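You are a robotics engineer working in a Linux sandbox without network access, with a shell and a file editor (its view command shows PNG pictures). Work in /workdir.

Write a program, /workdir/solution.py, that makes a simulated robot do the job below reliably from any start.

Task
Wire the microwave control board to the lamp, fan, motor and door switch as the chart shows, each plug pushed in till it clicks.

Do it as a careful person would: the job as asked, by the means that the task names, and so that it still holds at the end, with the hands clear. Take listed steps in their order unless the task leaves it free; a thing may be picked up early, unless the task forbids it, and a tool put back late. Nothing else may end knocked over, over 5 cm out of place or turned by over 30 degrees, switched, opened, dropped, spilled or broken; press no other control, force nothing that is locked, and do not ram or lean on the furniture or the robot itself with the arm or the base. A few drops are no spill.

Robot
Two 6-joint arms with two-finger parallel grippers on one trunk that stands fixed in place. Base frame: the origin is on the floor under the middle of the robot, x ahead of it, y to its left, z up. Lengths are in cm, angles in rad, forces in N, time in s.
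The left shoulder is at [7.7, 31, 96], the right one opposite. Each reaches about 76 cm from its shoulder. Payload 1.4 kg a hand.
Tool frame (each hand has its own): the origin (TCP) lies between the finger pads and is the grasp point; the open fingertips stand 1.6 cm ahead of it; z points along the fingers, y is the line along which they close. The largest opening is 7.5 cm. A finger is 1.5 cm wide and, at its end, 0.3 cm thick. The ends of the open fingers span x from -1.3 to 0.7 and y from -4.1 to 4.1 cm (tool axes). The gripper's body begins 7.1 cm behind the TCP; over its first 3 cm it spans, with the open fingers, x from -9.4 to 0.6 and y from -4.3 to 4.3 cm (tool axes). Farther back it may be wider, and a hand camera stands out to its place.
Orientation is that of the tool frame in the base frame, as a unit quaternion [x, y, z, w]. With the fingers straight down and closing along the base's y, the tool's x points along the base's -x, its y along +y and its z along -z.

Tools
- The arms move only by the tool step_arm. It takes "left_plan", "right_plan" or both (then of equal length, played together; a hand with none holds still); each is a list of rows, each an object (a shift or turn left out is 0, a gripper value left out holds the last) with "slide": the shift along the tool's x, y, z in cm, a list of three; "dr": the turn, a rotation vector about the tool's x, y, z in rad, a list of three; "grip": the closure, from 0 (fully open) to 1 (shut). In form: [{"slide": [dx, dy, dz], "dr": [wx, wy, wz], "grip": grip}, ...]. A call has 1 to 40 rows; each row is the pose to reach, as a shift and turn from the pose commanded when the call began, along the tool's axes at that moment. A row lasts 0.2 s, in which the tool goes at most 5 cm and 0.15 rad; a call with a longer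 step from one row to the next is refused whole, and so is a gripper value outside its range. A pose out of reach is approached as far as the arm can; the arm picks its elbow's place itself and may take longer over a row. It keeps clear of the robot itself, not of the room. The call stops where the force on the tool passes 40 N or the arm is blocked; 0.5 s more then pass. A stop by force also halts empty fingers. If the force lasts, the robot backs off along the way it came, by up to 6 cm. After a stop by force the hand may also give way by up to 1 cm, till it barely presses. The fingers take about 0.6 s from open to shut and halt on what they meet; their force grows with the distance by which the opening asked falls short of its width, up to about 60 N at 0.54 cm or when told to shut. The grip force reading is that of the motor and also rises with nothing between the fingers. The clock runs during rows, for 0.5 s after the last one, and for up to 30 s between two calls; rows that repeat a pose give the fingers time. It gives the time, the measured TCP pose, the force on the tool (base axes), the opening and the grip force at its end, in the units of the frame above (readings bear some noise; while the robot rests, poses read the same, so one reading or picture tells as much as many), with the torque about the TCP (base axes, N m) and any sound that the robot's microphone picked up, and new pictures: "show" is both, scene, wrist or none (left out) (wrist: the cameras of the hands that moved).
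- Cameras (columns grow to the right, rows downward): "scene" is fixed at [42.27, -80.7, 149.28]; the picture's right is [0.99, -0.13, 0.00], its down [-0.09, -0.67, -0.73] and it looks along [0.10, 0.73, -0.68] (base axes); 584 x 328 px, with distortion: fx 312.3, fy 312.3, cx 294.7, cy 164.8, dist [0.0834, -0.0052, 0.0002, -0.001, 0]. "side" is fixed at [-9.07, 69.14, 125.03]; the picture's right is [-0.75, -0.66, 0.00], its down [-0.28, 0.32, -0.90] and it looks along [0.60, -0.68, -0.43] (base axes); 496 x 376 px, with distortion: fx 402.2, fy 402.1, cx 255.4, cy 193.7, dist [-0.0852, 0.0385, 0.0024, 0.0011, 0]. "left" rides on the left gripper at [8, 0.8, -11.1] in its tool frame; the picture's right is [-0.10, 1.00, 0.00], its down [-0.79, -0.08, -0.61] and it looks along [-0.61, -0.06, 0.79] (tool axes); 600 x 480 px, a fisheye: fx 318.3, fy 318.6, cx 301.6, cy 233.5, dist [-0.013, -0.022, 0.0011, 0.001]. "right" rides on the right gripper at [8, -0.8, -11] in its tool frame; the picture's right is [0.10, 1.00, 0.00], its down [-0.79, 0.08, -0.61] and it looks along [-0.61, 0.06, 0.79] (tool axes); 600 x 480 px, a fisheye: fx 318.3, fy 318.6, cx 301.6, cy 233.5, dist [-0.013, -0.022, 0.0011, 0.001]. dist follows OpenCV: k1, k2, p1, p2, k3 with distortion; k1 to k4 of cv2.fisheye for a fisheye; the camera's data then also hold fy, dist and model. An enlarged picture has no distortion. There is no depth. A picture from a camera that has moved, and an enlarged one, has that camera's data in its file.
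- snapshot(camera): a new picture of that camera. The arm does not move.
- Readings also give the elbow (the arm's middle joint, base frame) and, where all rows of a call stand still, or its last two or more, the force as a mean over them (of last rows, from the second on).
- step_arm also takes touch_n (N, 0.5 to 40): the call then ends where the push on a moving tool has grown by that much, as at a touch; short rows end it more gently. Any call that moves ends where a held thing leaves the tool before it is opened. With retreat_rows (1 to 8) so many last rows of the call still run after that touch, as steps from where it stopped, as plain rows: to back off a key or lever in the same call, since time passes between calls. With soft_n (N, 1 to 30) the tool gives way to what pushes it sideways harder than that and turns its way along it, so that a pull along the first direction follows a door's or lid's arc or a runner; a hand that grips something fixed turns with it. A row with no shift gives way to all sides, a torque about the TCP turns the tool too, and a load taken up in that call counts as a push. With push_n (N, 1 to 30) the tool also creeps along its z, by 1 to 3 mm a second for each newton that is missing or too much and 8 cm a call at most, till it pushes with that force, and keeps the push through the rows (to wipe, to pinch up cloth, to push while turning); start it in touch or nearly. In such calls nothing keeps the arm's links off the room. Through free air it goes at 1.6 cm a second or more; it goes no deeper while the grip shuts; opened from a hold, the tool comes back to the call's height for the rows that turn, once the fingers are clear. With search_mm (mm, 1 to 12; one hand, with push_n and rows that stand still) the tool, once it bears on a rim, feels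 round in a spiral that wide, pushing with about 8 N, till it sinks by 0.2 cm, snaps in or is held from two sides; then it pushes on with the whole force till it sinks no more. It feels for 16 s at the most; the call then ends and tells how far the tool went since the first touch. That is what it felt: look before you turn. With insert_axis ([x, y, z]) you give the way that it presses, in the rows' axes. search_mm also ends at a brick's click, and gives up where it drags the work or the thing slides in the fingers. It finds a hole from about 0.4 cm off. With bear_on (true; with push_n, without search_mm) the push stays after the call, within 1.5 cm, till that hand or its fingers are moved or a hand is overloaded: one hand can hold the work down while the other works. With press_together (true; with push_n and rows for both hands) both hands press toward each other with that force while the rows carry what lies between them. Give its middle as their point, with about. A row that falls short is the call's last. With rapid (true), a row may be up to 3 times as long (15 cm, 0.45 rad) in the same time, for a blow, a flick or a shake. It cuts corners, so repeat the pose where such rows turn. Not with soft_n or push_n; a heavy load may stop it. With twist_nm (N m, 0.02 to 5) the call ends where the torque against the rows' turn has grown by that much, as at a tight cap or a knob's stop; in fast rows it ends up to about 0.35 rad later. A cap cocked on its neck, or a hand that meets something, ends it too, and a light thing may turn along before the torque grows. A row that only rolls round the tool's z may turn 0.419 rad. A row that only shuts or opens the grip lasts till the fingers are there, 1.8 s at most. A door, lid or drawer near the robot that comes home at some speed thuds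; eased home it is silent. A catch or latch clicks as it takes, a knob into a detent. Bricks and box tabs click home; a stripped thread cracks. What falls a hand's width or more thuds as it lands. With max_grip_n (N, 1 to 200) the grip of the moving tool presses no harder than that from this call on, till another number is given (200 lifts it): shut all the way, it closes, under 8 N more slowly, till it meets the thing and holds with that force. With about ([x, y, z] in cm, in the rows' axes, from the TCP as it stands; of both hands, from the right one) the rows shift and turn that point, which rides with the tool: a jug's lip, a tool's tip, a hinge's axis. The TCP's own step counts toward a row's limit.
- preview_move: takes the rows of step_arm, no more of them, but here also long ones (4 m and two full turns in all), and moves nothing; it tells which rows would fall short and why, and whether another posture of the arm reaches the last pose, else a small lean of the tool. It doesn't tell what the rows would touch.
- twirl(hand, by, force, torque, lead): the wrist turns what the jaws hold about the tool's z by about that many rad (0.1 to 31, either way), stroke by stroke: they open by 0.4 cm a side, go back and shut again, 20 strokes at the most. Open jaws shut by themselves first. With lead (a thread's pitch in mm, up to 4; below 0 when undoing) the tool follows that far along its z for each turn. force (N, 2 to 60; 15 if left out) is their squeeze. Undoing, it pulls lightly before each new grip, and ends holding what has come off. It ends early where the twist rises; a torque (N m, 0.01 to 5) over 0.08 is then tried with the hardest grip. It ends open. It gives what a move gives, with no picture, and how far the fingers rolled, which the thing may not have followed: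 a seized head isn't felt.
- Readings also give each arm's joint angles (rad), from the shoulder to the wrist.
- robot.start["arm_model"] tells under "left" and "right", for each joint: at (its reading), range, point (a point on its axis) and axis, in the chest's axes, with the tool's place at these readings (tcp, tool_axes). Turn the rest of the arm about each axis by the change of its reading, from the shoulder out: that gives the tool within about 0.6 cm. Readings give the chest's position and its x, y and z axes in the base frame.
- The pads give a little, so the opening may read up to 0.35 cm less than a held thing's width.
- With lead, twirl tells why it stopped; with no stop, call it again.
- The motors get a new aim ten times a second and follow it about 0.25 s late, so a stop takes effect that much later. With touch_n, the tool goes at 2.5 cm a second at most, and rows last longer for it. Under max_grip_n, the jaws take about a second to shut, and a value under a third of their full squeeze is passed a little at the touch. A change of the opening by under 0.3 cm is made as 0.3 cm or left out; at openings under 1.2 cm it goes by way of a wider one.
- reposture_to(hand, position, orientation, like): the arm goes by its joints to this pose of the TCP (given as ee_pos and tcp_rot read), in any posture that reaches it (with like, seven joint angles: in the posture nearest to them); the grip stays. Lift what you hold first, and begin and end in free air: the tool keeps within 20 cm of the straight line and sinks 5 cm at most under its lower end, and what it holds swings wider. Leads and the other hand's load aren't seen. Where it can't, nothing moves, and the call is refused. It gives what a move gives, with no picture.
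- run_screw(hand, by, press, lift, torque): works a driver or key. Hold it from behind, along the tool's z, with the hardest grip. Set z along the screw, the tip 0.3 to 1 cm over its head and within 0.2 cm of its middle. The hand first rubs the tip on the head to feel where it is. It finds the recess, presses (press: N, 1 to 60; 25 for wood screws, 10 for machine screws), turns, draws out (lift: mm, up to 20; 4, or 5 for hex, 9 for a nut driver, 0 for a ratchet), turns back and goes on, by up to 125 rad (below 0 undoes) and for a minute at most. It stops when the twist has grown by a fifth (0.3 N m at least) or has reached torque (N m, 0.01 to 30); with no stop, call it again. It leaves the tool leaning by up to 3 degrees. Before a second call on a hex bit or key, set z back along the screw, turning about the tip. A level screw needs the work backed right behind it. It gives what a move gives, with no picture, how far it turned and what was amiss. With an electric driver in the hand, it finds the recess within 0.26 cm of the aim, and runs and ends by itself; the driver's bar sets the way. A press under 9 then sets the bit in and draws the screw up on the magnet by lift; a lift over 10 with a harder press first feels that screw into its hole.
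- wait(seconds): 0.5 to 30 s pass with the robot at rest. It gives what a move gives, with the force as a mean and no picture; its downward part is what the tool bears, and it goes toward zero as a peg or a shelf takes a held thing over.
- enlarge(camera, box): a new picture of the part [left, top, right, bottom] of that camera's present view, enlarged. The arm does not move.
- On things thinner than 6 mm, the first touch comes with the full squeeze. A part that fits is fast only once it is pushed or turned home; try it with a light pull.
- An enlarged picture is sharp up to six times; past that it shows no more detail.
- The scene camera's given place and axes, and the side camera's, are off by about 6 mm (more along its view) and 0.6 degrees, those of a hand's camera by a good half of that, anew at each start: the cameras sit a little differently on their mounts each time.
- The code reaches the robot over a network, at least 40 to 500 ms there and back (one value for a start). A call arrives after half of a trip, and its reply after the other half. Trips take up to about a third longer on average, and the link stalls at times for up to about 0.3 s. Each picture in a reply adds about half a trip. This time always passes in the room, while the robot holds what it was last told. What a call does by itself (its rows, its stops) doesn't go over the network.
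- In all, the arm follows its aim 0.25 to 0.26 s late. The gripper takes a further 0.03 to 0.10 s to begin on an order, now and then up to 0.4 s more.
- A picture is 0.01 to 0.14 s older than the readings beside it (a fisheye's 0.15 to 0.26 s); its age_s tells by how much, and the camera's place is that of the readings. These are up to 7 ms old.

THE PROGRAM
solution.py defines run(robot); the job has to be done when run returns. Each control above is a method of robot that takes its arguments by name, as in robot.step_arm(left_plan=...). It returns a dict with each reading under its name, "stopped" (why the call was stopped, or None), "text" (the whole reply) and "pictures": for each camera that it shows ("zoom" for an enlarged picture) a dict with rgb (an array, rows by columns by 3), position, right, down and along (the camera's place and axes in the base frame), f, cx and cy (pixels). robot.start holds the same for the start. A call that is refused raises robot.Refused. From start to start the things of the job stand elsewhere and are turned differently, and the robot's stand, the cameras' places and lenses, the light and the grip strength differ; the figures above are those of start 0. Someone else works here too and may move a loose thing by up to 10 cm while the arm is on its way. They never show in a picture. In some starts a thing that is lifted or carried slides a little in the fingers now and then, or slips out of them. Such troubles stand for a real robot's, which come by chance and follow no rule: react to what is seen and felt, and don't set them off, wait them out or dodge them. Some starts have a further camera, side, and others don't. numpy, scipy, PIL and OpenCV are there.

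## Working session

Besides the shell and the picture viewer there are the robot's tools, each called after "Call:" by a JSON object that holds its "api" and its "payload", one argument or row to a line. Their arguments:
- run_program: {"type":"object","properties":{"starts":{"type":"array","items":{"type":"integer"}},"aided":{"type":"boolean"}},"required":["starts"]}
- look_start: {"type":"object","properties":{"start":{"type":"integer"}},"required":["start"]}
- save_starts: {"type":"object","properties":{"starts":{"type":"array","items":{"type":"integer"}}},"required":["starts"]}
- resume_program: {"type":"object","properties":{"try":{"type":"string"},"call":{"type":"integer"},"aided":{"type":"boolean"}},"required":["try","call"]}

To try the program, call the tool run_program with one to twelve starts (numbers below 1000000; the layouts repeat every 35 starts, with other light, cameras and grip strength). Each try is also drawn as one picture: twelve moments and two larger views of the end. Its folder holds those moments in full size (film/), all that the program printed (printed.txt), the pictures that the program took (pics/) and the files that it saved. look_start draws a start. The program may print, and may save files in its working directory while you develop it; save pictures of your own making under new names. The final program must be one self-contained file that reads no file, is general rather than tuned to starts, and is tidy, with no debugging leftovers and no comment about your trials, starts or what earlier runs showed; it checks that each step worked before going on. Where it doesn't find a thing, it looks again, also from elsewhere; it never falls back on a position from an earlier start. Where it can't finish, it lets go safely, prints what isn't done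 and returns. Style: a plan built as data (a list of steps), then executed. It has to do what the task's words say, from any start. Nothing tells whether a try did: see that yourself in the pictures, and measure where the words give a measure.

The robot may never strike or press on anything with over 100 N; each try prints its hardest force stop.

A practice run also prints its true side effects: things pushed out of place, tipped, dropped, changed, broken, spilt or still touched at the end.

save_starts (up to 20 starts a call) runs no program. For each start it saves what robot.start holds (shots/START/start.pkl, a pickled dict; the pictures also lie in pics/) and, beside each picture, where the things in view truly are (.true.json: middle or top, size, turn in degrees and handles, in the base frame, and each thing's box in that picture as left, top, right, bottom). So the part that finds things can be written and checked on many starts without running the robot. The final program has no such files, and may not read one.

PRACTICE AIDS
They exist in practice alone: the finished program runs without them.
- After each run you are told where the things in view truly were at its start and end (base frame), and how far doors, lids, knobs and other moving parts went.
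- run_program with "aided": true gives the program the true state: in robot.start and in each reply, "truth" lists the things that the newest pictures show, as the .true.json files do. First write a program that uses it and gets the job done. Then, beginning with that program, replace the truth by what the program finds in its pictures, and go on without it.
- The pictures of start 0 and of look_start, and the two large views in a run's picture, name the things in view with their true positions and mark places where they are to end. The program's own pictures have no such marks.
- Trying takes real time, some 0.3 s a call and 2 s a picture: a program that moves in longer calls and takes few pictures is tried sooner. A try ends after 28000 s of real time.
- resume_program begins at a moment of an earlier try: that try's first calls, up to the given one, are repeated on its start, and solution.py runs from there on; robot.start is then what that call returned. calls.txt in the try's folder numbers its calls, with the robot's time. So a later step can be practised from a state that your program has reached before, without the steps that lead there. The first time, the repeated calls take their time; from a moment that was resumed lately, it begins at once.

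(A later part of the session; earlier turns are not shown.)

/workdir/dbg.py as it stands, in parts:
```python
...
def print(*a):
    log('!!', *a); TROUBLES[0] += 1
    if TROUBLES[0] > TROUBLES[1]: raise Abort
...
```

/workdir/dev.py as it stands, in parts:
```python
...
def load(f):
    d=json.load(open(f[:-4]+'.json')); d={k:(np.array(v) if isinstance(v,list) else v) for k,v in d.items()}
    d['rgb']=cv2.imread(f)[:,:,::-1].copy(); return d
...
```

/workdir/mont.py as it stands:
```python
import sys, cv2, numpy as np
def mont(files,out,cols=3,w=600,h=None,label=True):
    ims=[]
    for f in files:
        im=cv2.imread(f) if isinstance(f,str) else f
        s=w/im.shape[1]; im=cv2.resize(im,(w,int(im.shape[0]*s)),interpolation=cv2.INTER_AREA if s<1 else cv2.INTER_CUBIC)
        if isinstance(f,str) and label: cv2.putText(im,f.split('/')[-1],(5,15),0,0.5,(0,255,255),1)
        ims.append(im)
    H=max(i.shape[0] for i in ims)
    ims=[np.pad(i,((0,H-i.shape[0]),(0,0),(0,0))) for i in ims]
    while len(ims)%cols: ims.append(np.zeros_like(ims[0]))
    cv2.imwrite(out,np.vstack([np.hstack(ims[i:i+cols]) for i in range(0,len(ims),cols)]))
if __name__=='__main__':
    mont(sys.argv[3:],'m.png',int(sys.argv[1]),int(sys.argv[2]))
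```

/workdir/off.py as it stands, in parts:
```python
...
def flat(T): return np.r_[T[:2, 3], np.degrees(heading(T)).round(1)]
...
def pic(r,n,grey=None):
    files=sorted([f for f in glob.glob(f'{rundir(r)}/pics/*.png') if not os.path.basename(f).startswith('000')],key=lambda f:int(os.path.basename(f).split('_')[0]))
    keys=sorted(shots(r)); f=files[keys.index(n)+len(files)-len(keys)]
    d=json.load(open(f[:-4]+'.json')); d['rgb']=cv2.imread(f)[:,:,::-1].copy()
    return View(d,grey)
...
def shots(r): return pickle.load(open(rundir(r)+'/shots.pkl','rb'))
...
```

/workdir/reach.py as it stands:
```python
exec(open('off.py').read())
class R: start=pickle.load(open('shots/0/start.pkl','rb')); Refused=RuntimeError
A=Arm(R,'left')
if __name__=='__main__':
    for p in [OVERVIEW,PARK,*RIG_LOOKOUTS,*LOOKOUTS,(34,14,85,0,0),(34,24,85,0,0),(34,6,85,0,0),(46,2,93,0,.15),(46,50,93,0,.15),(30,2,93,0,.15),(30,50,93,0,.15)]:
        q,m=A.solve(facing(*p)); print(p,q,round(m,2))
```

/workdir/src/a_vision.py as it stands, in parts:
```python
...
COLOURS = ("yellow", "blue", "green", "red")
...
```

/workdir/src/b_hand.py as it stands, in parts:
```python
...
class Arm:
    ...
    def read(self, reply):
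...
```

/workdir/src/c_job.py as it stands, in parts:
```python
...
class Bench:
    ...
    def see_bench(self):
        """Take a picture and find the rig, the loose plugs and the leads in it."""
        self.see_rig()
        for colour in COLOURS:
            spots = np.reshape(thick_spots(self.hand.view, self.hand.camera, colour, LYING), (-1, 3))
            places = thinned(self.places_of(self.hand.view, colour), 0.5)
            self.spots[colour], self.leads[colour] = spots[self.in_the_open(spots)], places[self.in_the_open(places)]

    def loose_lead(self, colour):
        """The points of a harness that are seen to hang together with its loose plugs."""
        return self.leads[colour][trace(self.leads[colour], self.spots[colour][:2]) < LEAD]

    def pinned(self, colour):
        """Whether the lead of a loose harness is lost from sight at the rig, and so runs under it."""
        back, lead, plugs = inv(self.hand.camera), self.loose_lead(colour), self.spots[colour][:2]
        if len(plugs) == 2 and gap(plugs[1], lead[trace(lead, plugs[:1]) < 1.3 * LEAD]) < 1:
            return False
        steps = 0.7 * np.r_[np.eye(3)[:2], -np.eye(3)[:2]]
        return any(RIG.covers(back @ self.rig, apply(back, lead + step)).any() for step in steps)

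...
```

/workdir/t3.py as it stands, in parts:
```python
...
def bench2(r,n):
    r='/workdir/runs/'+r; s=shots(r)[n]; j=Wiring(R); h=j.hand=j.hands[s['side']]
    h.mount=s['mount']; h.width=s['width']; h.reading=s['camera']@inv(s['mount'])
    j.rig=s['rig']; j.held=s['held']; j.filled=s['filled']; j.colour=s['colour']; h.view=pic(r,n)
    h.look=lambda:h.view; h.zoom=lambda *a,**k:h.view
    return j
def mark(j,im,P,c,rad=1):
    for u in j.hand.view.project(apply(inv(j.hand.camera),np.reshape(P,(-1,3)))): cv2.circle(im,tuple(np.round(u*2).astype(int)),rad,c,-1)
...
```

```bash
cd /workdir && for s in 7 14 23 25 33 32; do echo "## $s"; grep 'found\|  free\| slide\| hoist \|!!\|\*\*\|==\|landed' runs/033_start$s/log.txt | sed -E 's/np.float64//g; s/([0-9]\.[0-9]{2})[0-9]+/\1/g; s/ +/ /g' | cut -c1-220; done; grep 'haul\|slide' runs/033_start25/log.txt | sed -E 's/ +/ /g' | head -30
```

```text
## 7
 7 found {'green': ('right', 11.79), 'red': ('right', 30.51)} {'right': 6.31} {'right': 0}
 15 found {'green': ('right', 11.79), 'red': ('right', 30.51), 'yellow': ('left', 24.37), 'blue': ('left', 30.23)} {'right': 6.31, 'left': -10.35} {'right': 0, 'left': 14.35}
 17 free [] {} 0.0
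 21 == yellow [(array([69.47, 19.47, 16.8 ]), array([-0., 0.])), (array([67.96, 24.09, 16.9 ]), array([-0., 1.]))]
 22 == blue [(array([70.25, 42.19, 20.9 ]), array([0., 0.]))]
## 14
 7 found {'green': ('right', 7.58), 'red': ('right', 9.19)} {'right': 2.41} {'right': 0}
 15 found {'green': ('right', 7.58), 'red': ('right', 9.19), 'yellow': ('left', 22.87), 'blue': ('left', 15.55)} {'right': 2.41, 'left': -6.98} {'right': 0, 'left': 10.98}
 17 free [] {} 0.0
 21 == yellow [(array([71.82, 22.87, 20.7 ]), array([-0., -0.])), (array([70.03, 27.41, 20.8 ]), array([ 0., -0.]))]
 23 == blue [(array([ 46.03, 41.53, -36. ]), array([ 0., -0.])), (array([ 43.13, 37.62, -36.1 ]), array([ 0., -0.]))]
## 23
 7 found {'green': ('right', 14.26), 'red': ('right', 25.51)} {'right': 2.40} {'right': 0}
 15 found {'green': ('right', 14.26), 'red': ('right', 25.51), 'yellow': ('left', 15.16), 'blue': ('left', 21.50)} {'right': 2.40, 'left': -0.46} {'right': 0, 'left': 4.46}
 17 free ['yellow'] {'yellow': -0.5} 0.0
 24 slide -4.5 0.44 2.48 [-1.13 0.4 3.3 ]
 56 free ['yellow'] {'yellow': -8.9} -4.9
 62 slide -8.0 0.44 2.38 [-0.59 0.1 4.02]
 100 free ['yellow'] {'yellow': -26.6} -13.1
 107 slide -6.9 0.44 2.38 [ 0.69 -0.39 2.56]
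 120 ** step_arm stopped in row 3 (left hand): the arm was blocked; the commanded pose is now the measured one 
 125 !! yellow harness: the load doesn't follow
 127 free ['yellow'] {'yellow': -27.4} -14.8
 133 slide -5.2 0.44 2.38 [-0.89 1.58 2.93]
 149 ** step_arm stopped in row 3 (left hand): the arm was blocked; the commanded pose is now the measured one 
 154 !! yellow harness: the load doesn't follow
 156 free ['yellow'] {'yellow': -27.3} -16.9
 163 slide -3.1 0.44 2.42 [-0.82 -1.1 0.77]
 183 ** step_arm stopped in row 3 (left hand): the arm was blocked; the commanded pose is now the measured one 
 188 !! yellow harness: the load doesn't follow
 193 free ['yellow'] {'yellow': -28.9} -20.0
 201 slide -0.0 0.44 2.42 [ 0. -1.37 2.48]
 218 == yellow [(array([52. , 14.09, 59.6 ]), array([-85., -0.]))]
 220 == blue [(array([66.31, 35.7 , 19. ]), array([1., 1.])), (array([67.85, 31.1 , 18.9 ]), array([1., 1.]))]
## 25
 7 found {'green': ('right', 7.97), 'red': ('right', 19.80)} {'right': 4.67} {'right': 0}
 15 found {'green': ('right', 7.97), 'red': ('right', 19.80), 'yellow': ('left', 8.87), 'blue': ('left', 23.34)} {'right': 4.67, 'left': -4.19} {'right': 0, 'left': 8.19}
 17 free ['blue'] {'blue': -4.3} 0.0
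 23 slide -8.3 0.44 2.37 [-0.13 -0.1 2.22]
 60 free [] {'blue': -6.8} -8.6
 60 hoist blue [52.72 23.95 78.7 ] [-0. -8.6 -0. ] to [48. 46. 39.9] 16.7
 74 landed 0.18 [ 0.57 -0.29 -0.01] [2.99 0.37 5.57]
 80 free [] {'blue': 4.9} -8.6
 86 slide 8.6 0.44 2.37 [-1.34 0.75 3.87]
 112 == yellow [(array([52.2 , 31.01, 20.7 ]), array([ 1., -1.])), (array([50.45, 35.54, 20.8 ]), array([ 1., -1.]))]
 114 == blue [(array([ 62.79, 40.25, -36.3 ]), array([1., 0.])), (array([ 64.5 , 34.16, -29.2 ]), array([1., 0.]))]
## 33
 7 found {'green': ('right', 8.22), 'red': ('right', 16.25)} {'right': -2.50} {'right': 6.50}
 15 found {'green': ('right', 8.22), 'red': ('right', 16.25), 'yellow': ('left', 10.56), 'blue': ('left', 25.84)} {'right': -2.50, 'left': 1.34} {'right': 6.50, 'left': 0}
 18 free ['red'] {'red': -2.4} 0.0
 24 slide 6.4 0.44 2.38 [-0.97 0.22 2.03]
 53 free [] {'red': -4.2} 6.8
 53 hoist red [ 52.37 -15.3 55.5 ] [-0. -8.6 -0. ] to [ 48. -38. 75.1] 18.6
 72 landed 0.22 [-0.12 0.21 0.21] [2.87 0.71 4.98]
 78 free [] {'red': 6.8} 6.8
 87 slide -6.8 0.44 2.38 [1.13 0.31 2.96]
 125 == green [(array([ 53.02, -23.4 , -2.4 ]), array([-1., 1.])), (array([ 52.77, -28.21, -2.3 ]), array([-1., 1.]))]
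 127 == red [(array([ 62.73, -28.98, 45.7 ]), array([-0., 1.])), (array([ 61.48, -25.07, 43.2 ]), array([0., 1.]))]
## 32
 7 found {'green': ('right', 18.09), 'red': ('right', 19.01)} {'right': 0.21} {'right': 3.78}
 15 found {'green': ('right', 18.09), 'red': ('right', 19.01), 'yellow': ('left', 9.24), 'blue': ('left', 10.45)} {'right': 0.21, 'left': 1.02} {'right': 3.78, 'left': 0}
 18 free ['green'] {'green': 0.2} 0.0
 24 slide 3.8 0.44 2.39 [-0.84 -1.03 2.42]
 39 ** step_arm stopped in row 3 (right hand): the held thing left the tool; the commanded pose is now the measured one 
 44 !! green harness: the load doesn't follow
 46 free [] {'green': -9.7} 11.0
 46 hoist green [ 43.71 -30.93 70.1 ] [-0. -8.6 -0. ] to [ 34. -38. 95.9] 18.6
 60 landed 0.23 [-0.01 0.09 0.12] [-0.12 0.86 1.39]
 66 free [] {'green': -5.9} 11.0
 66 hoist green [ 33.95 -37.87 -79. ] [-0. -8.6 -0. ] to [ 46. -56. -63.1] 18.6
 79 landed 0.27 [ 0.55 -0.1 0.29] [ 1.43 -0.16 4.12]
 85 free [] {'green': -4.5} 11.0
 85 hoist green [ 50.42 -54.29 -140.3 ] [-0. -8.6 -0. ] to [ 34. -30. 114.3] 19.4
 103 !! green harness: the right arm can't reach there
 109 free [] {'green': -4.8} 11.0
 109 hoist green [ 48. -53.43 1.2 ] [-0. -8.6 -0. ] to [ 46. -56. -56.] 17.8
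 128 landed 0.15 [-0.29 0.29 0.33] [ 3.56 -1.54 3.12]
 134 free [] {'green': -5.5} 11.0
 134 hoist green [ 45.99 -53.99 -31.5 ] [-0. -8.6 -0. ] to [ 44. -56. -91.2] 17.2
 149 landed 0.23 [ 0.28 -0.29 0.55] [ 3.01 -1.97 3.98]
 157 == green [(array([ 56.98, -51.32, 58.4 ]), array([-87., -1.])), (array([ 52.25, -34.67, 78.3 ]), array([-84., -2.]))]
 159 == red [(array([ 55.04, -47.74, 20.6 ]), array([-0., 1.])), (array([ 53.4 , -43.72, 19.2 ]), array([0., 1.]))]
 23 slide -8.3 0.44 2.37 [-0.13 -0.1 2.22]
 24 haul [0. 0. 0.] [ 0.43 -0.08 0.85 1.1 -0.1 -0.5 ] [0.02 0.05 0.96] [-0.6 0.7 -4.5] 2.37
 25 haul [0.01 0.04 0.76] [ 0.41 -0.1 0.77 1.1 0.1 -0.3 ] [0.03 0.08 0.88] [ 1. 1.1 -6.7] 2.37
 26 haul [0.04 0.11 1.46] [ 0.5 -0.07 0.65 0.9 0.6 -0.6 ] [0.17 0.07 0.81] [ 1. 0.4 -13.3] 2.37
 27 haul [0.17 0.17 2.11] [ 0.65 -0.03 0.47 0.8 1.3 -1.1 ] [0.38 0.07 0.71] [ 3. -1.2 -12.3] 2.37
 28 haul [0.47 0.23 2.67] [ 0.77 -0.09 0.09 0.5 2.7 -1.6 ] [0.64 0.18 0.42] [ 1.4 -1.8 -13.3] 2.37
 29 haul [0.99 0.37 3. ] [ 0.81 -0.05 -0.23 0.4 3.9 -2. ] [0.81 0.18 0.14] [ -0.7 -2.8 -14.2] 2.37
 30 haul [1.63 0.52 3.11] [ 0.57 -0.02 -0.21 0.6 5.3 -1.9 ] [0.59 0.11 0.06] [ -1.9 -3.1 -14.2] 2.37
 31 haul [2.1 0.61 3.16] [ 0.22 1.67 -0.5 -0.4 6.3 -1.2 ] [ 0.67 -1.57 -0.44] [ -7.2 6.5 -10.4] 2.39
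 32 haul [ 2.64 -0.64 2.8 ] [ 0.3 1.59 -0.09 -2.4 7. -1. ] [ 0.56 -1.52 -0.03] [-7.5 8.1 -9. ] 2.46
 33 haul [ 3.1 -1.86 2.78] [ 0.16 1.47 -0.08 -4.1 7.9 -0.5 ] [ 0.41 -1.42 -0.08] [-8.2 11.3 -9. ] 2.51
 34 haul [ 3.43 -2.99 2.71] [ 0.33 1.35 0.14 -6.1 8.9 0.1 ] [ 0.45 -1.31 0.2 ] [-10.6 13.5 -8.3] 2.6
 35 haul [ 3.79 -4.03 2.87] [ 0.39 1.2 0. -7.6 9.5 0.6 ] [ 0.54 -1.14 0.11] [-10.8 15.2 -7.3] 2.65
 36 haul [ 4.22 -4.94 2.96] [ 0.31 0.96 0.22 -9.4 10.2 1.3 ] [ 0.34 -0.94 0.29] [-10.2 17.2 -9.1] 2.74
 37 haul [ 4.5 -5.69 3.19] [ -0.04 1.78 0.3 -12. 11.2 2.1 ] [ 0.13 -1.79 0.17] [-11. 19.7 -8.1] 2.83
 38 haul [ 4.6 -7.13 3.32] [ -0.05 0.02 0.18 -11.5 10.9 1.9 ] [-0.11 -0.04 0.14] [-11.1 17.7 -9.2] 2.78
 39 haul [ 4.51 -7.16 3.43] [ -0.15 0.19 0.09 -11.9 11.1 2.6 ] [-0.14 -0.22 0.01] [-12.6 19.3 -11.9] 2.78
 40 haul [ 4.4 -7.33 3.43] [ 0.04 0.48 0.64 -13.4 11.3 3. ] [-0.15 -0.54 0.57] [-11.6 18.2 -10. ] 2.81
 41 haul [ 4.28 -7.77 3.89] [ 0. -0.88 0.23 -12.3 10.5 2.4 ] [-0.24 0.85 0.26] [-10.5 16.9 -10. ] 2.71
 42 haul [ 4.09 -7.09 4.09] [ -0.04 -0.88 0.21 -12.2 10.5 2.5 ] [-0.27 0.84 0.22] [-2.6 10.8 -9.6] 2.71
 43 haul [ 3.88 -6.43 4.27] [ 0.46 -0.82 0.81 -11.8 10.5 2.2 ] [-0.06 0.78 0.97] [ 2.7 7.7 -11.6] 2.74
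 44 haul [ 3.83 -5.81 5.04] [ 0.51 -0.8 0.87 -11.6 10.8 2. ] [-0.04 0.76 1.05] [ 4.8 5.8 -12.6] 2.74
 45 haul [ 3.8 -5.2 5.88] [ 0.04 -0.74 0.28 -10.5 10.6 1.8 ] [-0.2 0.71 0.31] [ 4.2 5.8 -13. ] 2.67
 46 haul [ 3.64 -4.64 6.13] [ 0.24 -0.76 -0.16 -9.6 10.5 1.4 ] [ 0.16 0.8 -0.02] [ 4.8 2.7 -13.2] 2.62
 47 haul [ 3.77 -4. 6.11] [ 0.08 -0.68 -0.13 -8.7 10.2 1.3 ] [ 0.02 0.7 -0.06] [ 6.3 2.3 -13.3] 2.6
 48 haul [ 3.79 -3.44 6.05] [ 0.07 -0.63 -0.15 -7.7 10. 0.9 ] [ 0.02 0.65 -0.08] [ 5.1 2.6 -12.4] 2.58
 49 haul [ 3.81 -2.92 5.99] [-0.44 -0.64 -1.12 -6.7 9.5 0.7 ] [-0.02 0.64 -1.2 ] [ 3.3 -0.3 -8.6] 2.51
 50 haul [ 3.79 -2.41 5.03] [-0.45 -0.56 -1.1 -6.1 9.1 0.7 ] [-0.03 0.56 -1.19] [ 2.9 0.3 -6.1] 2.48
 51 haul [ 3.77 -1.95 4.07] [-0.43 -0.46 -1.05 -5.4 8.7 0.6 ] [-0.02 0.46 -1.13] [ 0.7 -0.7 -2.8] 2.48
 52 haul [ 3.75 -1.58 3.17] [-0.49 -0.3 -0.96 -4.9 8.2 0.6 ] [-0.08 0.29 -1.08] [-0.3 -1.1 0.6] 2.46
```

```bash
cd /workdir && ls runs/033_start25/*.jpg runs/033_start23/*.jpg | head -30; python3 - <<'E'
exec(open('off.py').read())
from mont import mont
ims=[]
for r,n in (('033_start23',15),('033_start7',15),('033_start33',7),('033_start32',7)):
    r='/workdir/runs/'+r; keys=sorted(shots(r)); n=max(k for k in keys if k<=int(n))
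    im=pic(r,n).rgb[20:260,:,::-1].copy(); ims.append(im)
mont(ims,'m.png',2,900)
E
```

```text
runs/033_start23/s001_haul.jpg
runs/033_start23/s002_haul.jpg
runs/033_start23/s003_haul.jpg
runs/033_start23/s004_haul.jpg
runs/033_start23/s005_haul.jpg
runs/033_start23/s006_haul.jpg
runs/033_start23/s007_haul.jpg
runs/033_start23/s008_haul.jpg
runs/033_start23/s009_haul.jpg
runs/033_start23/s010_haul.jpg
runs/033_start23/s011_haul.jpg
runs/033_start23/s012_haul.jpg
runs/033_start25/s001_haul.jpg
runs/033_start25/s002_haul.jpg
runs/033_start25/s003_haul.jpg
runs/033_start25/s004_haul.jpg
```

View /workdir/m.png

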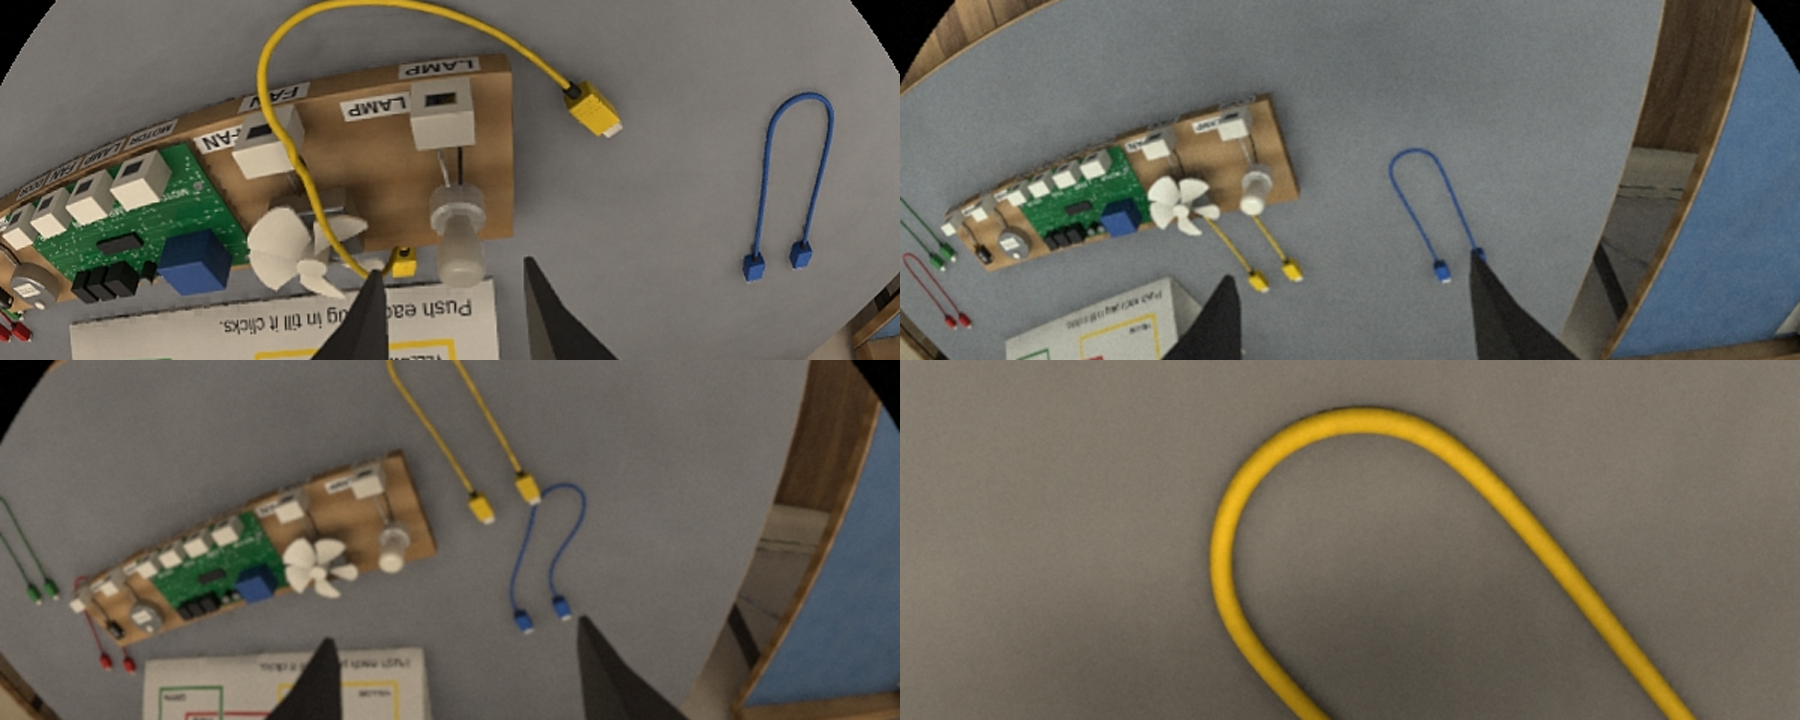

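```bash
cd /workdir && ls runs/033_start23/pics/*.png | head -14; python3 - <<'E'
import cv2,glob
from mont import mont
fs=sorted(glob.glob('runs/033_start23/pics/*left.png'))
ims=[cv2.imread(f)[20:300,100:500] for f in fs[2:4]]+[cv2.imread('shots/23/pics/000_scene.png')[90:230,180:380]]
ims+=[cv2.imread(f)[60:420] for f in ('runs/033_start25/s001_haul.jpg','runs/033_start25/s002_haul.jpg','runs/033_start32/s002_haul.jpg')]
mont(ims,'m.png',3,600)
E
grep 'haul\|slide' runs/033_start32/log.txt | sed -E 's/ +/ /g' | head -30
```

```text
runs/033_start23/pics/000_left.png
runs/033_start23/pics/000_right.png
runs/033_start23/pics/000_scene.png
runs/033_start23/pics/000_side.png
runs/033_start23/pics/002_right.png
runs/033_start23/pics/003_zoom.png
runs/033_start23/pics/006_right.png
runs/033_start23/pics/009_right.png
runs/033_start23/pics/013_left.png
runs/033_start23/pics/014_zoom.png
runs/033_start23/pics/016_left.png
runs/033_start23/pics/019_left.png
runs/033_start23/pics/021_left.png
runs/033_start23/pics/024_left.png
 24 slide 3.8 0.44 2.39 [-0.84 -1.03 2.42]
 25 haul [0. 0. 0.] [ 0.4 0.08 0.76 -1.4 0.2 0.4 ] [ 0.03 -0.06 0.86] [-0.5 -1.2 -4.4] 2.39
 26 haul [ 0.02 -0.05 0.69] [ 0.53 0.12 0.71 -1.4 0.6 0.7 ] [ 0.16 -0.12 0.87] [ 2.5 -1.6 -8.9] 2.39
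 27 haul [ 0.15 -0.15 1.39] [ 0.5 0.09 0.62 -1.3 0.7 0.7 ] [ 0.18 -0.09 0.77] [ 2.5 -1.4 -11.1] 2.39
 28 haul [ 0.29 -0.22 2.01] [ 1.01 0.19 0.29 -1.5 2.4 1.3 ] [ 0.76 -0.28 0.7 ] [ 2.1 1.3 -12.9] 2.39
 29 haul [ 0.89 -0.45 2.57] [ 1.05 0.08 -0.06 -1.2 4.1 1.6 ] [ 0.96 -0.21 0.39] [ -0.5 2.2 -14. ] 2.39
 30 haul [ 1.66 -0.62 2.89] [ 0.62 0.05 -0.47 -0.9 4.8 1.3 ] [ 0.75 -0.16 -0.16] [ -2.9 1.9 -13. ] 2.39
 31 haul [ 2.26 -0.75 2.76] [ 0.31 -0.08 -0. -1.6 5.5 0.9 ] [0.29 0.04 0.12] [ -3.5 1.6 -12.5] 2.39
 32 haul [ 2.49 -0.71 2.86] [ 0.01 -1.62 -0.22 -0.2 6.4 0.1 ] [ 0.34 1.57 -0.29] [ -6.4 -5. -10.4] 2.39
 33 haul [2.76 0.55 2.63] [ 0.22 -1.44 -0.15 1.7 7.3 0. ] [ 0.47 1.38 -0.12] [-7.2 -8.9 -8.9] 2.43
 34 haul [3.13 1.65 2.54] [ 0.37 -1.28 -0. 3.2 8.1 -0.3 ] [0.52 1.22 0.08] [ -7. -10.1 -7.9] 2.51
 35 haul [3.55 2.63 2.6 ] [ 0.48 -1.16 0.12 4.6 8.7 -0.7 ] [0.55 1.1 0.25] [ -8.5 -13.5 -7.8] 2.58
 36 haul [3.99 3.52 2.81] [ 0.34 -0.99 -0.1 6.1 9.3 -1.1 ] [0.49 0.93 0. ] [ -9.7 -13.3 -7.4] 2.62
 37 haul [4.38 4.26 2.81] [ 0.3 -0.92 -0.04 7.4 10.1 -1.6 ] [0.42 0.87 0.04] [-10. -14.9 -7.3] 2.66
 38 haul [4.72 4.96 2.84] [ 0.2 -1.77 0.06 10.3 11.1 -2.8 ] [0.42 1.74 0.04] [-11.5 -18.7 -7.4] 2.77
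```

View /workdir/m.png

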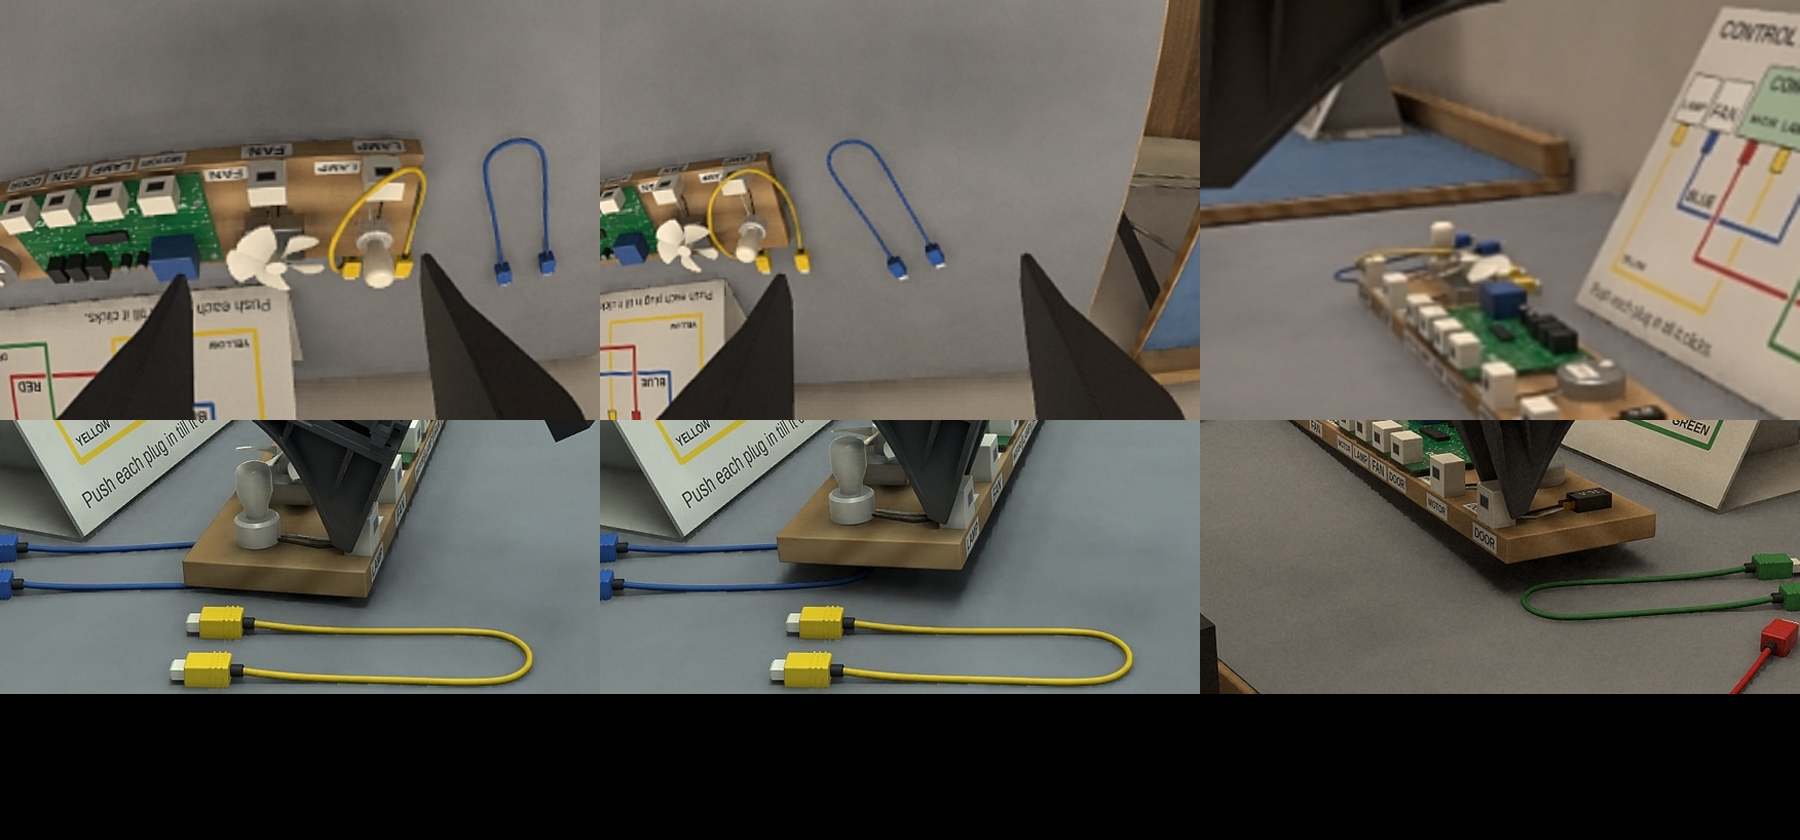

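```bash
cd /workdir && python3 - <<'E'
import json,glob
for n in range(35):
    th={(t['name'],tuple(t['centre'])):t for f in glob.glob(f'shots/{n}/pics/*.true.json') for t in json.load(open(f))['things']}.values()
    odd=[(t['name'][:-13] if 'harn' in t['name'] else t['name'],t['name'][-4:],t['centre'],t.get('top_z') or t.get('foot_top_z')) for t in th if 'harness' in t['name'] and (t.get('top_z',0)>74.9 or t.get('foot_top_z',[0,0])[1]>75.4)]
    cnt=[sum(t['name'].startswith(c) for t in th) for c in ('yellow','blue','red','green')]
    if odd or cnt!=[3]*4: print(n,cnt,odd)
E
python3 - <<'E'
s=open('/workdir/off.py').read()
s=s.replace("""    keys=sorted(shots(r)); f=files[keys.index(n)+len(files)-len(keys)]
""","""    keys=sorted(shots(r)); hands=[f for f in files if '_scene' not in f and not ('_zoom' in f and json.load(open(f[:-4]+'.json'))['position'][2]>130)]
    f=hands[keys.index(n)+len(hands)-len(keys)]
""")
open('/workdir/off.py','w').write(s)
E
cat > t10.py <<'E'
exec(open('t3.py').read().split("if __name__")[0])
ims=[]
for a in sys.argv[1:]:
    r,n=a.split(':'); j=bench2(r,int(n)); j.see_bench()
    im=cv2.resize(j.hand.view.rgb[:,:,::-1],None,fx=2,fy=2)
    print('##',a,j.hand.side,flat(j.rig),{c:(len(j.spots[c]),len(j.leads[c]),len(j.loose_lead(c)),j.pinned(c)) for c in COLOURS})
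    for c in COLOURS: mark(j,im,j.leads[c],(255,0,255)); mark(j,im,j.loose_lead(c),(255,255,255)); mark(j,im,j.spots[c],(0,0,0),4)
    ims.append(im[120:520,200:900] if j.hand.sign>0 else im[120:520,300:1000])
mont(ims,'m.png',2,800)
E
python3 t10.py 033_start7:15 033_start7:17 033_start14:17 033_start23:17
```

```text
15 [3, 3, 3, 3] [('green', 'lead', [41.4, -27.0, 74.4], 75.0)]
16 [3, 3, 3, 3] [('green', 'lead', [47.8, -44.3, 75.0], 76.2)]
23 [3, 3, 3, 3] [('yellow', 'lead', [55.4, 17.5, 76.9], 79.6)]
24 [3, 3, 3, 3] [('yellow', 'plug', [50.5, 34.5, 74.7], [73.9, 75.5]), ('blue', 'lead', [47.5, 40.9, 74.4], 75.0)]Traceback (most recent call last):
  File "/workdir/t10.py", line 1, in <module>
    exec(open('t3.py').read().split("if __name__")[0])
    ~~~~^^^^^^^^^^^^^^^^^^^^^^^^^^^^^^^^^^^^^^^^^^^^^^
  File "<string>", line 1
    exec(open('reach.py').read().split("
                                       ^
SyntaxError: unterminated string literal (detected at line 1)
```

View /workdir/m.png

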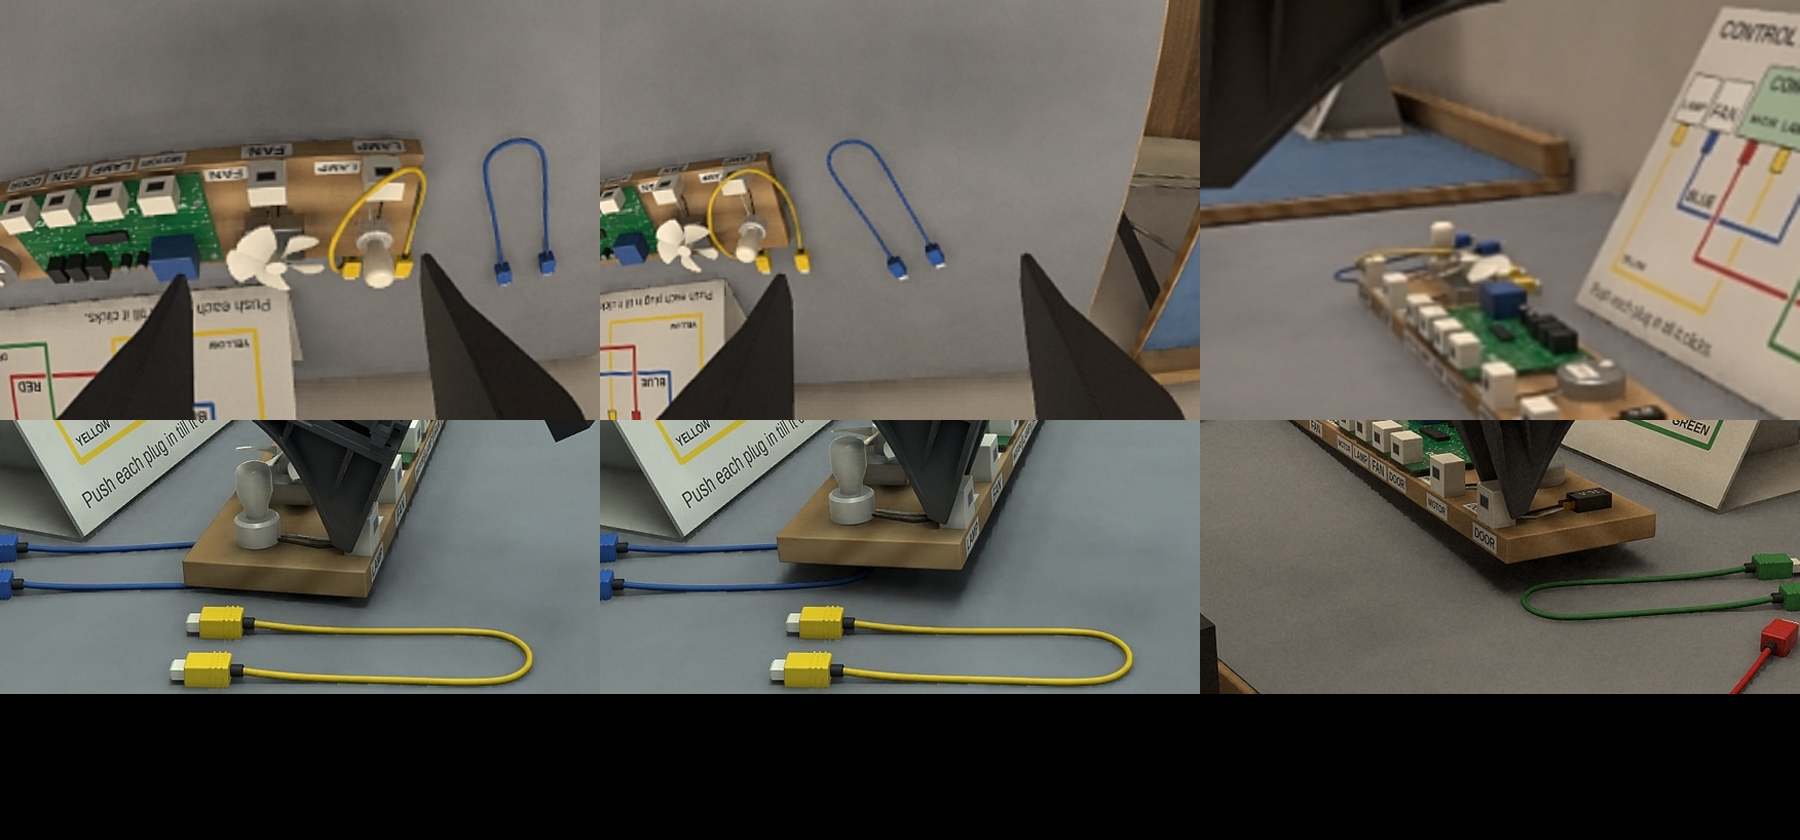

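```bash
cd /workdir && python3 - <<'E'
s=open('t3.py').read()
open('offb.py','w').write(s[:s.rindex("if __name__")])
E
sed -i '1s/.*/exec(open("offb.py").read())/' t10.py; python3 t10.py 033_start7:15 033_start7:17 033_start14:17 033_start23:17 && echo ok
```

```text
## 033_start7:15 left [51.87  3.22  4.2 ] {'yellow': (2, 229, 129, True), 'blue': (1, 163, 157, False), 'green': (2, 94, 93, False), 'red': (2, 95, 94, False)}
## 033_start7:17 left [51.73  3.06  4.1 ] {'yellow': (2, 222, 127, False), 'blue': (1, 136, 133, False), 'green': (2, 93, 92, False), 'red': (2, 106, 94, False)}
## 033_start14:17 left [56.66  2.42  8.2 ] {'yellow': (2, 217, 140, False), 'blue': (2, 153, 149, False), 'green': (1, 63, 63, True), 'red': (2, 94, 90, False)}
## 033_start23:17 left [54.06 -3.8  -3.3 ] {'yellow': (17, 692, 294, False), 'blue': (0, 782, 0, False), 'green': (3, 720, 639, False), 'red': (1, 60, 60, False)}
ok
```

View /workdir/m.png

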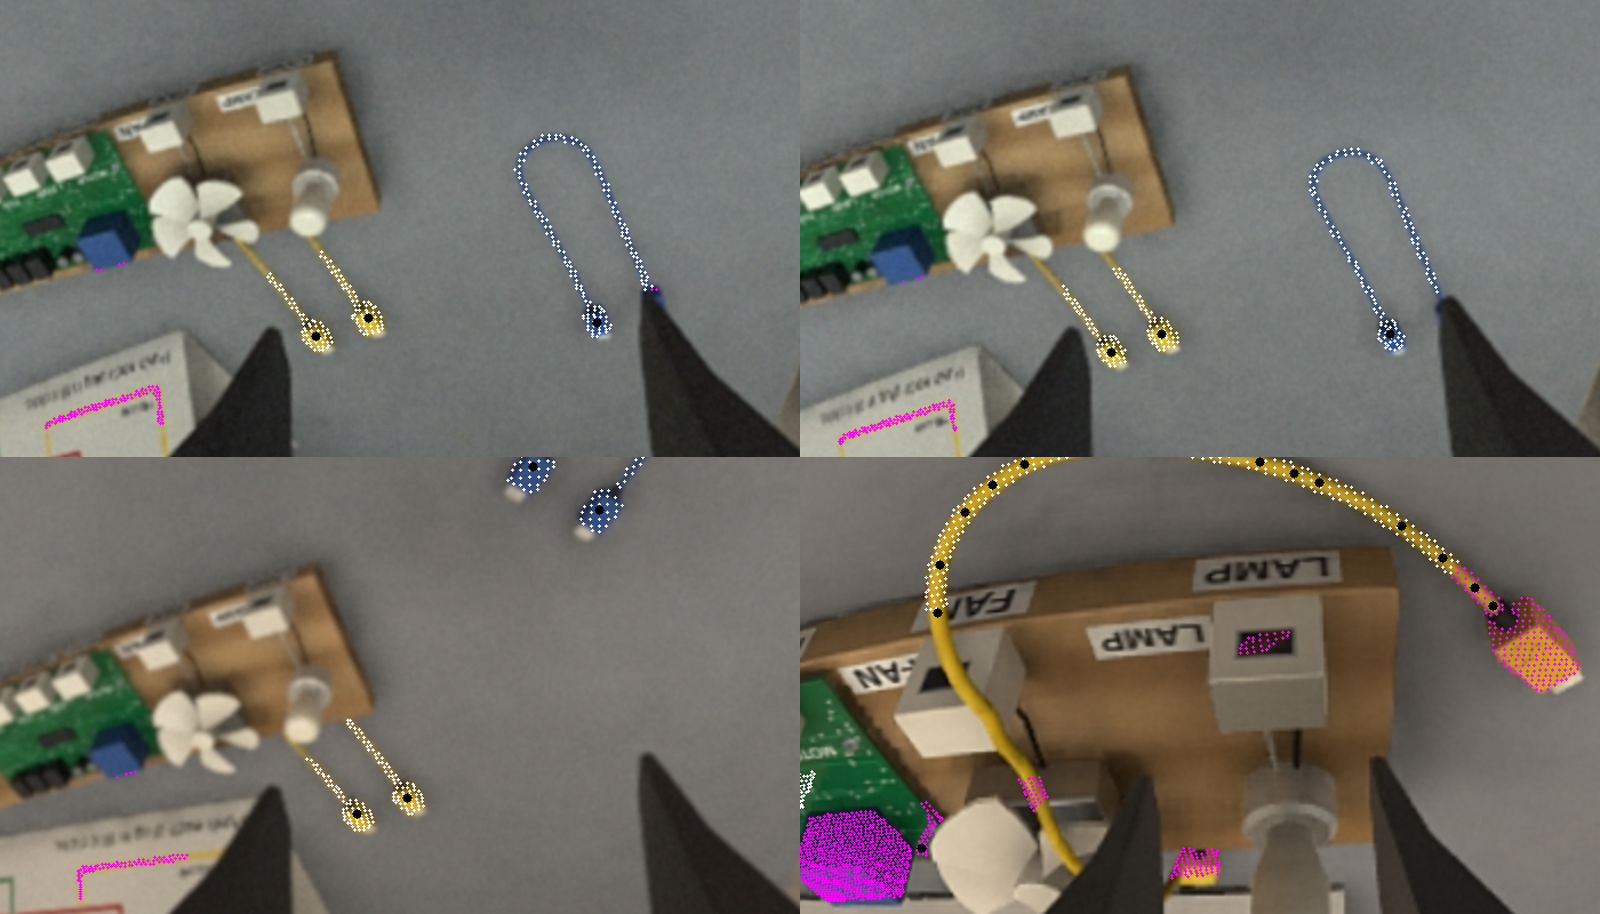

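```bash
cd /workdir; sed -n 1,60p e26.py; grep -h -A14 '  hoist ' runs/02[6-9]*/log.txt | grep 'hoist\|landed' | sed -E 's/ +/ /g' | cut -c1-130 | head -50
```

```text
def sync(hand):
    T = hand.forward(hand.q)[0]; q = hand.q.copy()
    hand.read(hand.robot.reposture_to(hand=hand.side, position=T[:3, 3].tolist(), orientation=Rotation.from_matrix(T[:3, :3]).as_quat().tolist(), like=np.insert(q, 2, 0).tolist()))
    hand.aim = q; log('sync', (1000 * (hand.q - q)).round(), hand.reply['text'][:150].replace('\n', ' '))
def experiment(robot):
    TROUBLES[1] = 20
    r = robot.wait(seconds=0.5)
    path, socket, at = ('/workdir/runs/025_start38/state_418_connect.pkl', 4, (38, 26)) if r['time_s'] > 600 else ('/workdir/runs/025_start48/state_186_connect.pkl', 2, (40, 10))
    job = restore(robot, path); job.colour = 'blue' if socket == 4 else 'red'
    for h in job.hands.values(): h.read(r); sync(h)
    job.hand = hand = job.hands['left']; job.laid = [level(*at, LYING)]
    def trial(sign, cage):
        plug = job.survey('left')[0]; log('== state', flat(plug), show(inv(upright(plug)) @ plug)[3:5], 'next', sign, cage)
        job.pick(plug, 0.44)
        place = level(*at, LYING, -0.3 * sign); job.laid = [place]; G = inv(job.held)
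        hand.move(shift(z=5) @ hand.pose, shift(z=6) @ place @ G)
        hand.move(*(shift(z=6) @ place @ turn(x=sign * a) @ G for a in (0.5, 1.0, 1.55)))
        log('rolled', show(inv(place) @ hand.pose @ job.held)); hand.zoom(around(hand.pose @ job.held))
        if cage:
            hand.grip(2.2); hand.zoom(around(hand.pose @ job.held)); hand.grip(0); hand.zoom(around(hand.pose @ job.held)); log('cage', hand.width)
        if not 1.0 < hand.width < FLAT and cage:
            hand.move(*(shift(z=6) @ place @ turn(x=sign * a) @ G for a in (1.0, 0.5, 0)), shift(z=1.2) @ place @ G)
        else:
            hand.move(shift(z=4) @ place @ turn(x=sign * 1.08) @ G)
            hand.settle(shift(z=0.8) @ place @ turn(x=sign * 1.08) @ G, 0.25)
            log('laid', show(inv(place) @ hand.pose @ job.held), hand.force)
        job.let_go()
    for sign, cage in ((-1, 0), (1, 0), (-1, 1), (1, 1), (-1, 0), (1, 0)):
        job.attempt(trial, sign, cage, socket=socket)
    plug = job.survey('left')[0]; log('== state', flat(plug), show(inv(upright(plug)) @ plug)[3:5])
 8 hoist green [ 37.94 -26.12 -102.6 ] [-0. -8.6 -0. ] to [ 39. -40. -102.6] 18.1
 18 hoisted 11 [ 0.2 -0.07 0.13] [-3.41 0.26 -0.29]
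 20 landed 0.19 [0.02 0.06 0.01] [0.34 0.45 1.65]
 35 hoist blue [ 49.34 34.92 -75.1 ] [-0. -8.6 -0. ] to [ 35. 28. -75.1] 17.4
 46 hoisted 11 [0.27 0.02 0.06] [-7.3 -0.19 -0.79]
 48 landed 0.16 [0.03 0.02 0.09] [0.47 0.3 1.55]
 55 hoist yellow [43.46 43.72 52.5 ] [-0. -8.6 -0. ] to [35. 52. 52.5] 18.9
 66 hoisted 11 [0.27 0.03 0.11] [-5.3 -1.66 -0.42]
 68 landed 0.22 [-0.06 -0.1 -0.1 ] [ 0.77 -0.23 1.1 ]
 16 hoist blue [58.76 42.95 55.4 ] [ -0. -29.8 -0. ] to [57. 48. 55.4] 17.6
 30 hoisted 11 [ 0.76 -0.14 -0.09] [5.73 1.11 0.51]
 32 landed 0.0 [-0.01 0.06 -1.35] [-4.37 -2.59 4.12]
 8 hoist green [ 45.67 -31.23 71.7 ] [-0. -8.6 -0. ] to [ 45. -30. 71.7] 17.6
 20 hoisted 11 [ 0.31 -0.06 0.11] [-5.5 0.43 -1.05]
 22 landed 0.24 [ 0.06 0.11 -0.07] [-0.07 -0.76 1.83]
 29 hoist green [ 45.09 -31.06 93. ] [-0. -8.6 -0. ] to [ 45. -30. 93.] 18.9
 41 hoisted 11 [0.26 0.06 0.17] [-4.21 0.66 -0.2 ]
 43 landed 0.24 [0.05 0.18 0.04] [ 0.16 -0.63 1.73]
 58 hoist blue [ 60.2 33.51 -42.6 ] [ -0. -25.2 -0. ] to [ 53. 46. -42.6] 18.1
 75 hoisted 11 [0.96 0.02 0.83] [ 4.46 0.53 -1.3 ]
 76 hoisted 14 [1.8 0.39 1.39] [ 5.64 0.53 -0.64]
 77 hoisted 17 [1.88 0.12 0.9 ] [7.52 0.67 0.67]
 78 hoisted 20 [2.56 0.49 2.41] [ 2.61 0.26 -1.2 ]
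 79 hoisted 23 [2.67 0.27 1.74] [-0.87 -0.07 -2.42]
 81 landed 0.16 [-0.02 -0.37 0.08] [3.24 1.54 6.04]
 88 hoist blue [49.36 44.82 73. ] [-0. -8.6 -0. ] to [35. 52. 73.] 18.2
 100 hoisted 11 [ 0.16 -0.01 -0.04] [-7.32 -1.4 -0.62]
 102 landed 0.22 [-0.04 -0.1 -0.07] [ 0.75 -0.56 2.77]
 10 hoist green [ 44.85 -18.08 -88.2 ] [-0. -8.6 -0. ] to [ 35. -38. -88.2] 18.0
 22 hoisted 11 [ 0.36 -0.59 2.23] [-4.77 1.76 -9.6 ]
 23 hoisted 14 [-0.3 -0.39 2.64] [ 1.58 1.89 -10.34]
 24 hoisted 17 [-0.91 -0.2 2.76] [ 3.1 1.52 -10.03]
 25 hoisted 20 [ 0.19 0.14 -0.14] [-0.38 0.83 -1.51]
 27 landed 0.19 [ 0.2 -0.19 0.2 ] [-0.03 0.44 2.27]
 14 hoist red [ 35.01 -34.77 -13.4 ] [-0. -8.6 -0. ] to [ 35. -54. -13.4] 15.7
 26 hoisted 11 [ 0.29 -0.01 0.28] [-3.98 -0.39 -0.85]
 28 landed 0.2 [-0.04 -0.01 0.05] [0.72 0.29 1.34]
 10 hoist red [ 39.15 -33.85 -49.7 ] [-0. -8.6 -0. ] to [ 39. -38. -49.7] 17.2
 20 hoisted 11 [ 0.35 -0.02 0.19] [-4.65 0.13 -0.5 ]
 22 landed 0.2 [ 0.23 0.07 -0.11] [1.01 0.85 3.63]
 29 hoist red [ 39.2 -36.97 -67.9 ] [-0. -8.6 -0. ] to [ 41. -42. -67.9] 17.8
 39 hoisted 11 [ 0.28 -0.08 0.2 ] [-4.74 0.31 -0.45]
 41 landed 0.24 [ 0.26 0.03 -0.22] [0.74 0.83 4.17]
 48 hoist green [ 39.44 -35.74 -63.5 ] [-0. -8.6 -0. ] to [ 35. -34. -63.5] 18.8
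 58 hoisted 11 [ 0.21 -0.1 0.26] [-0.23 -0.62 -2.28]
 60 landed 0.16 [ 0.28 -0.06 -0.19] [0.2 0.63 5.49]
 76 hoist blue [45.33 44.76 63. ] [-0. -8.6 -0. ] to [49. 52. 63.] 17.5
 88 hoisted 11 [0.11 0.09 0.12] [-5.08 -1.1 -0.48]
 90 landed 0.2 [-0.12 -0.15 -0.13] [ 0.62 -0.05 1.35]
 8 hoist green [ 38.03 -31.88 -32.7 ] [-0. -8.6 -0. ] to [ 37. -24. -32.7] 17.4
```

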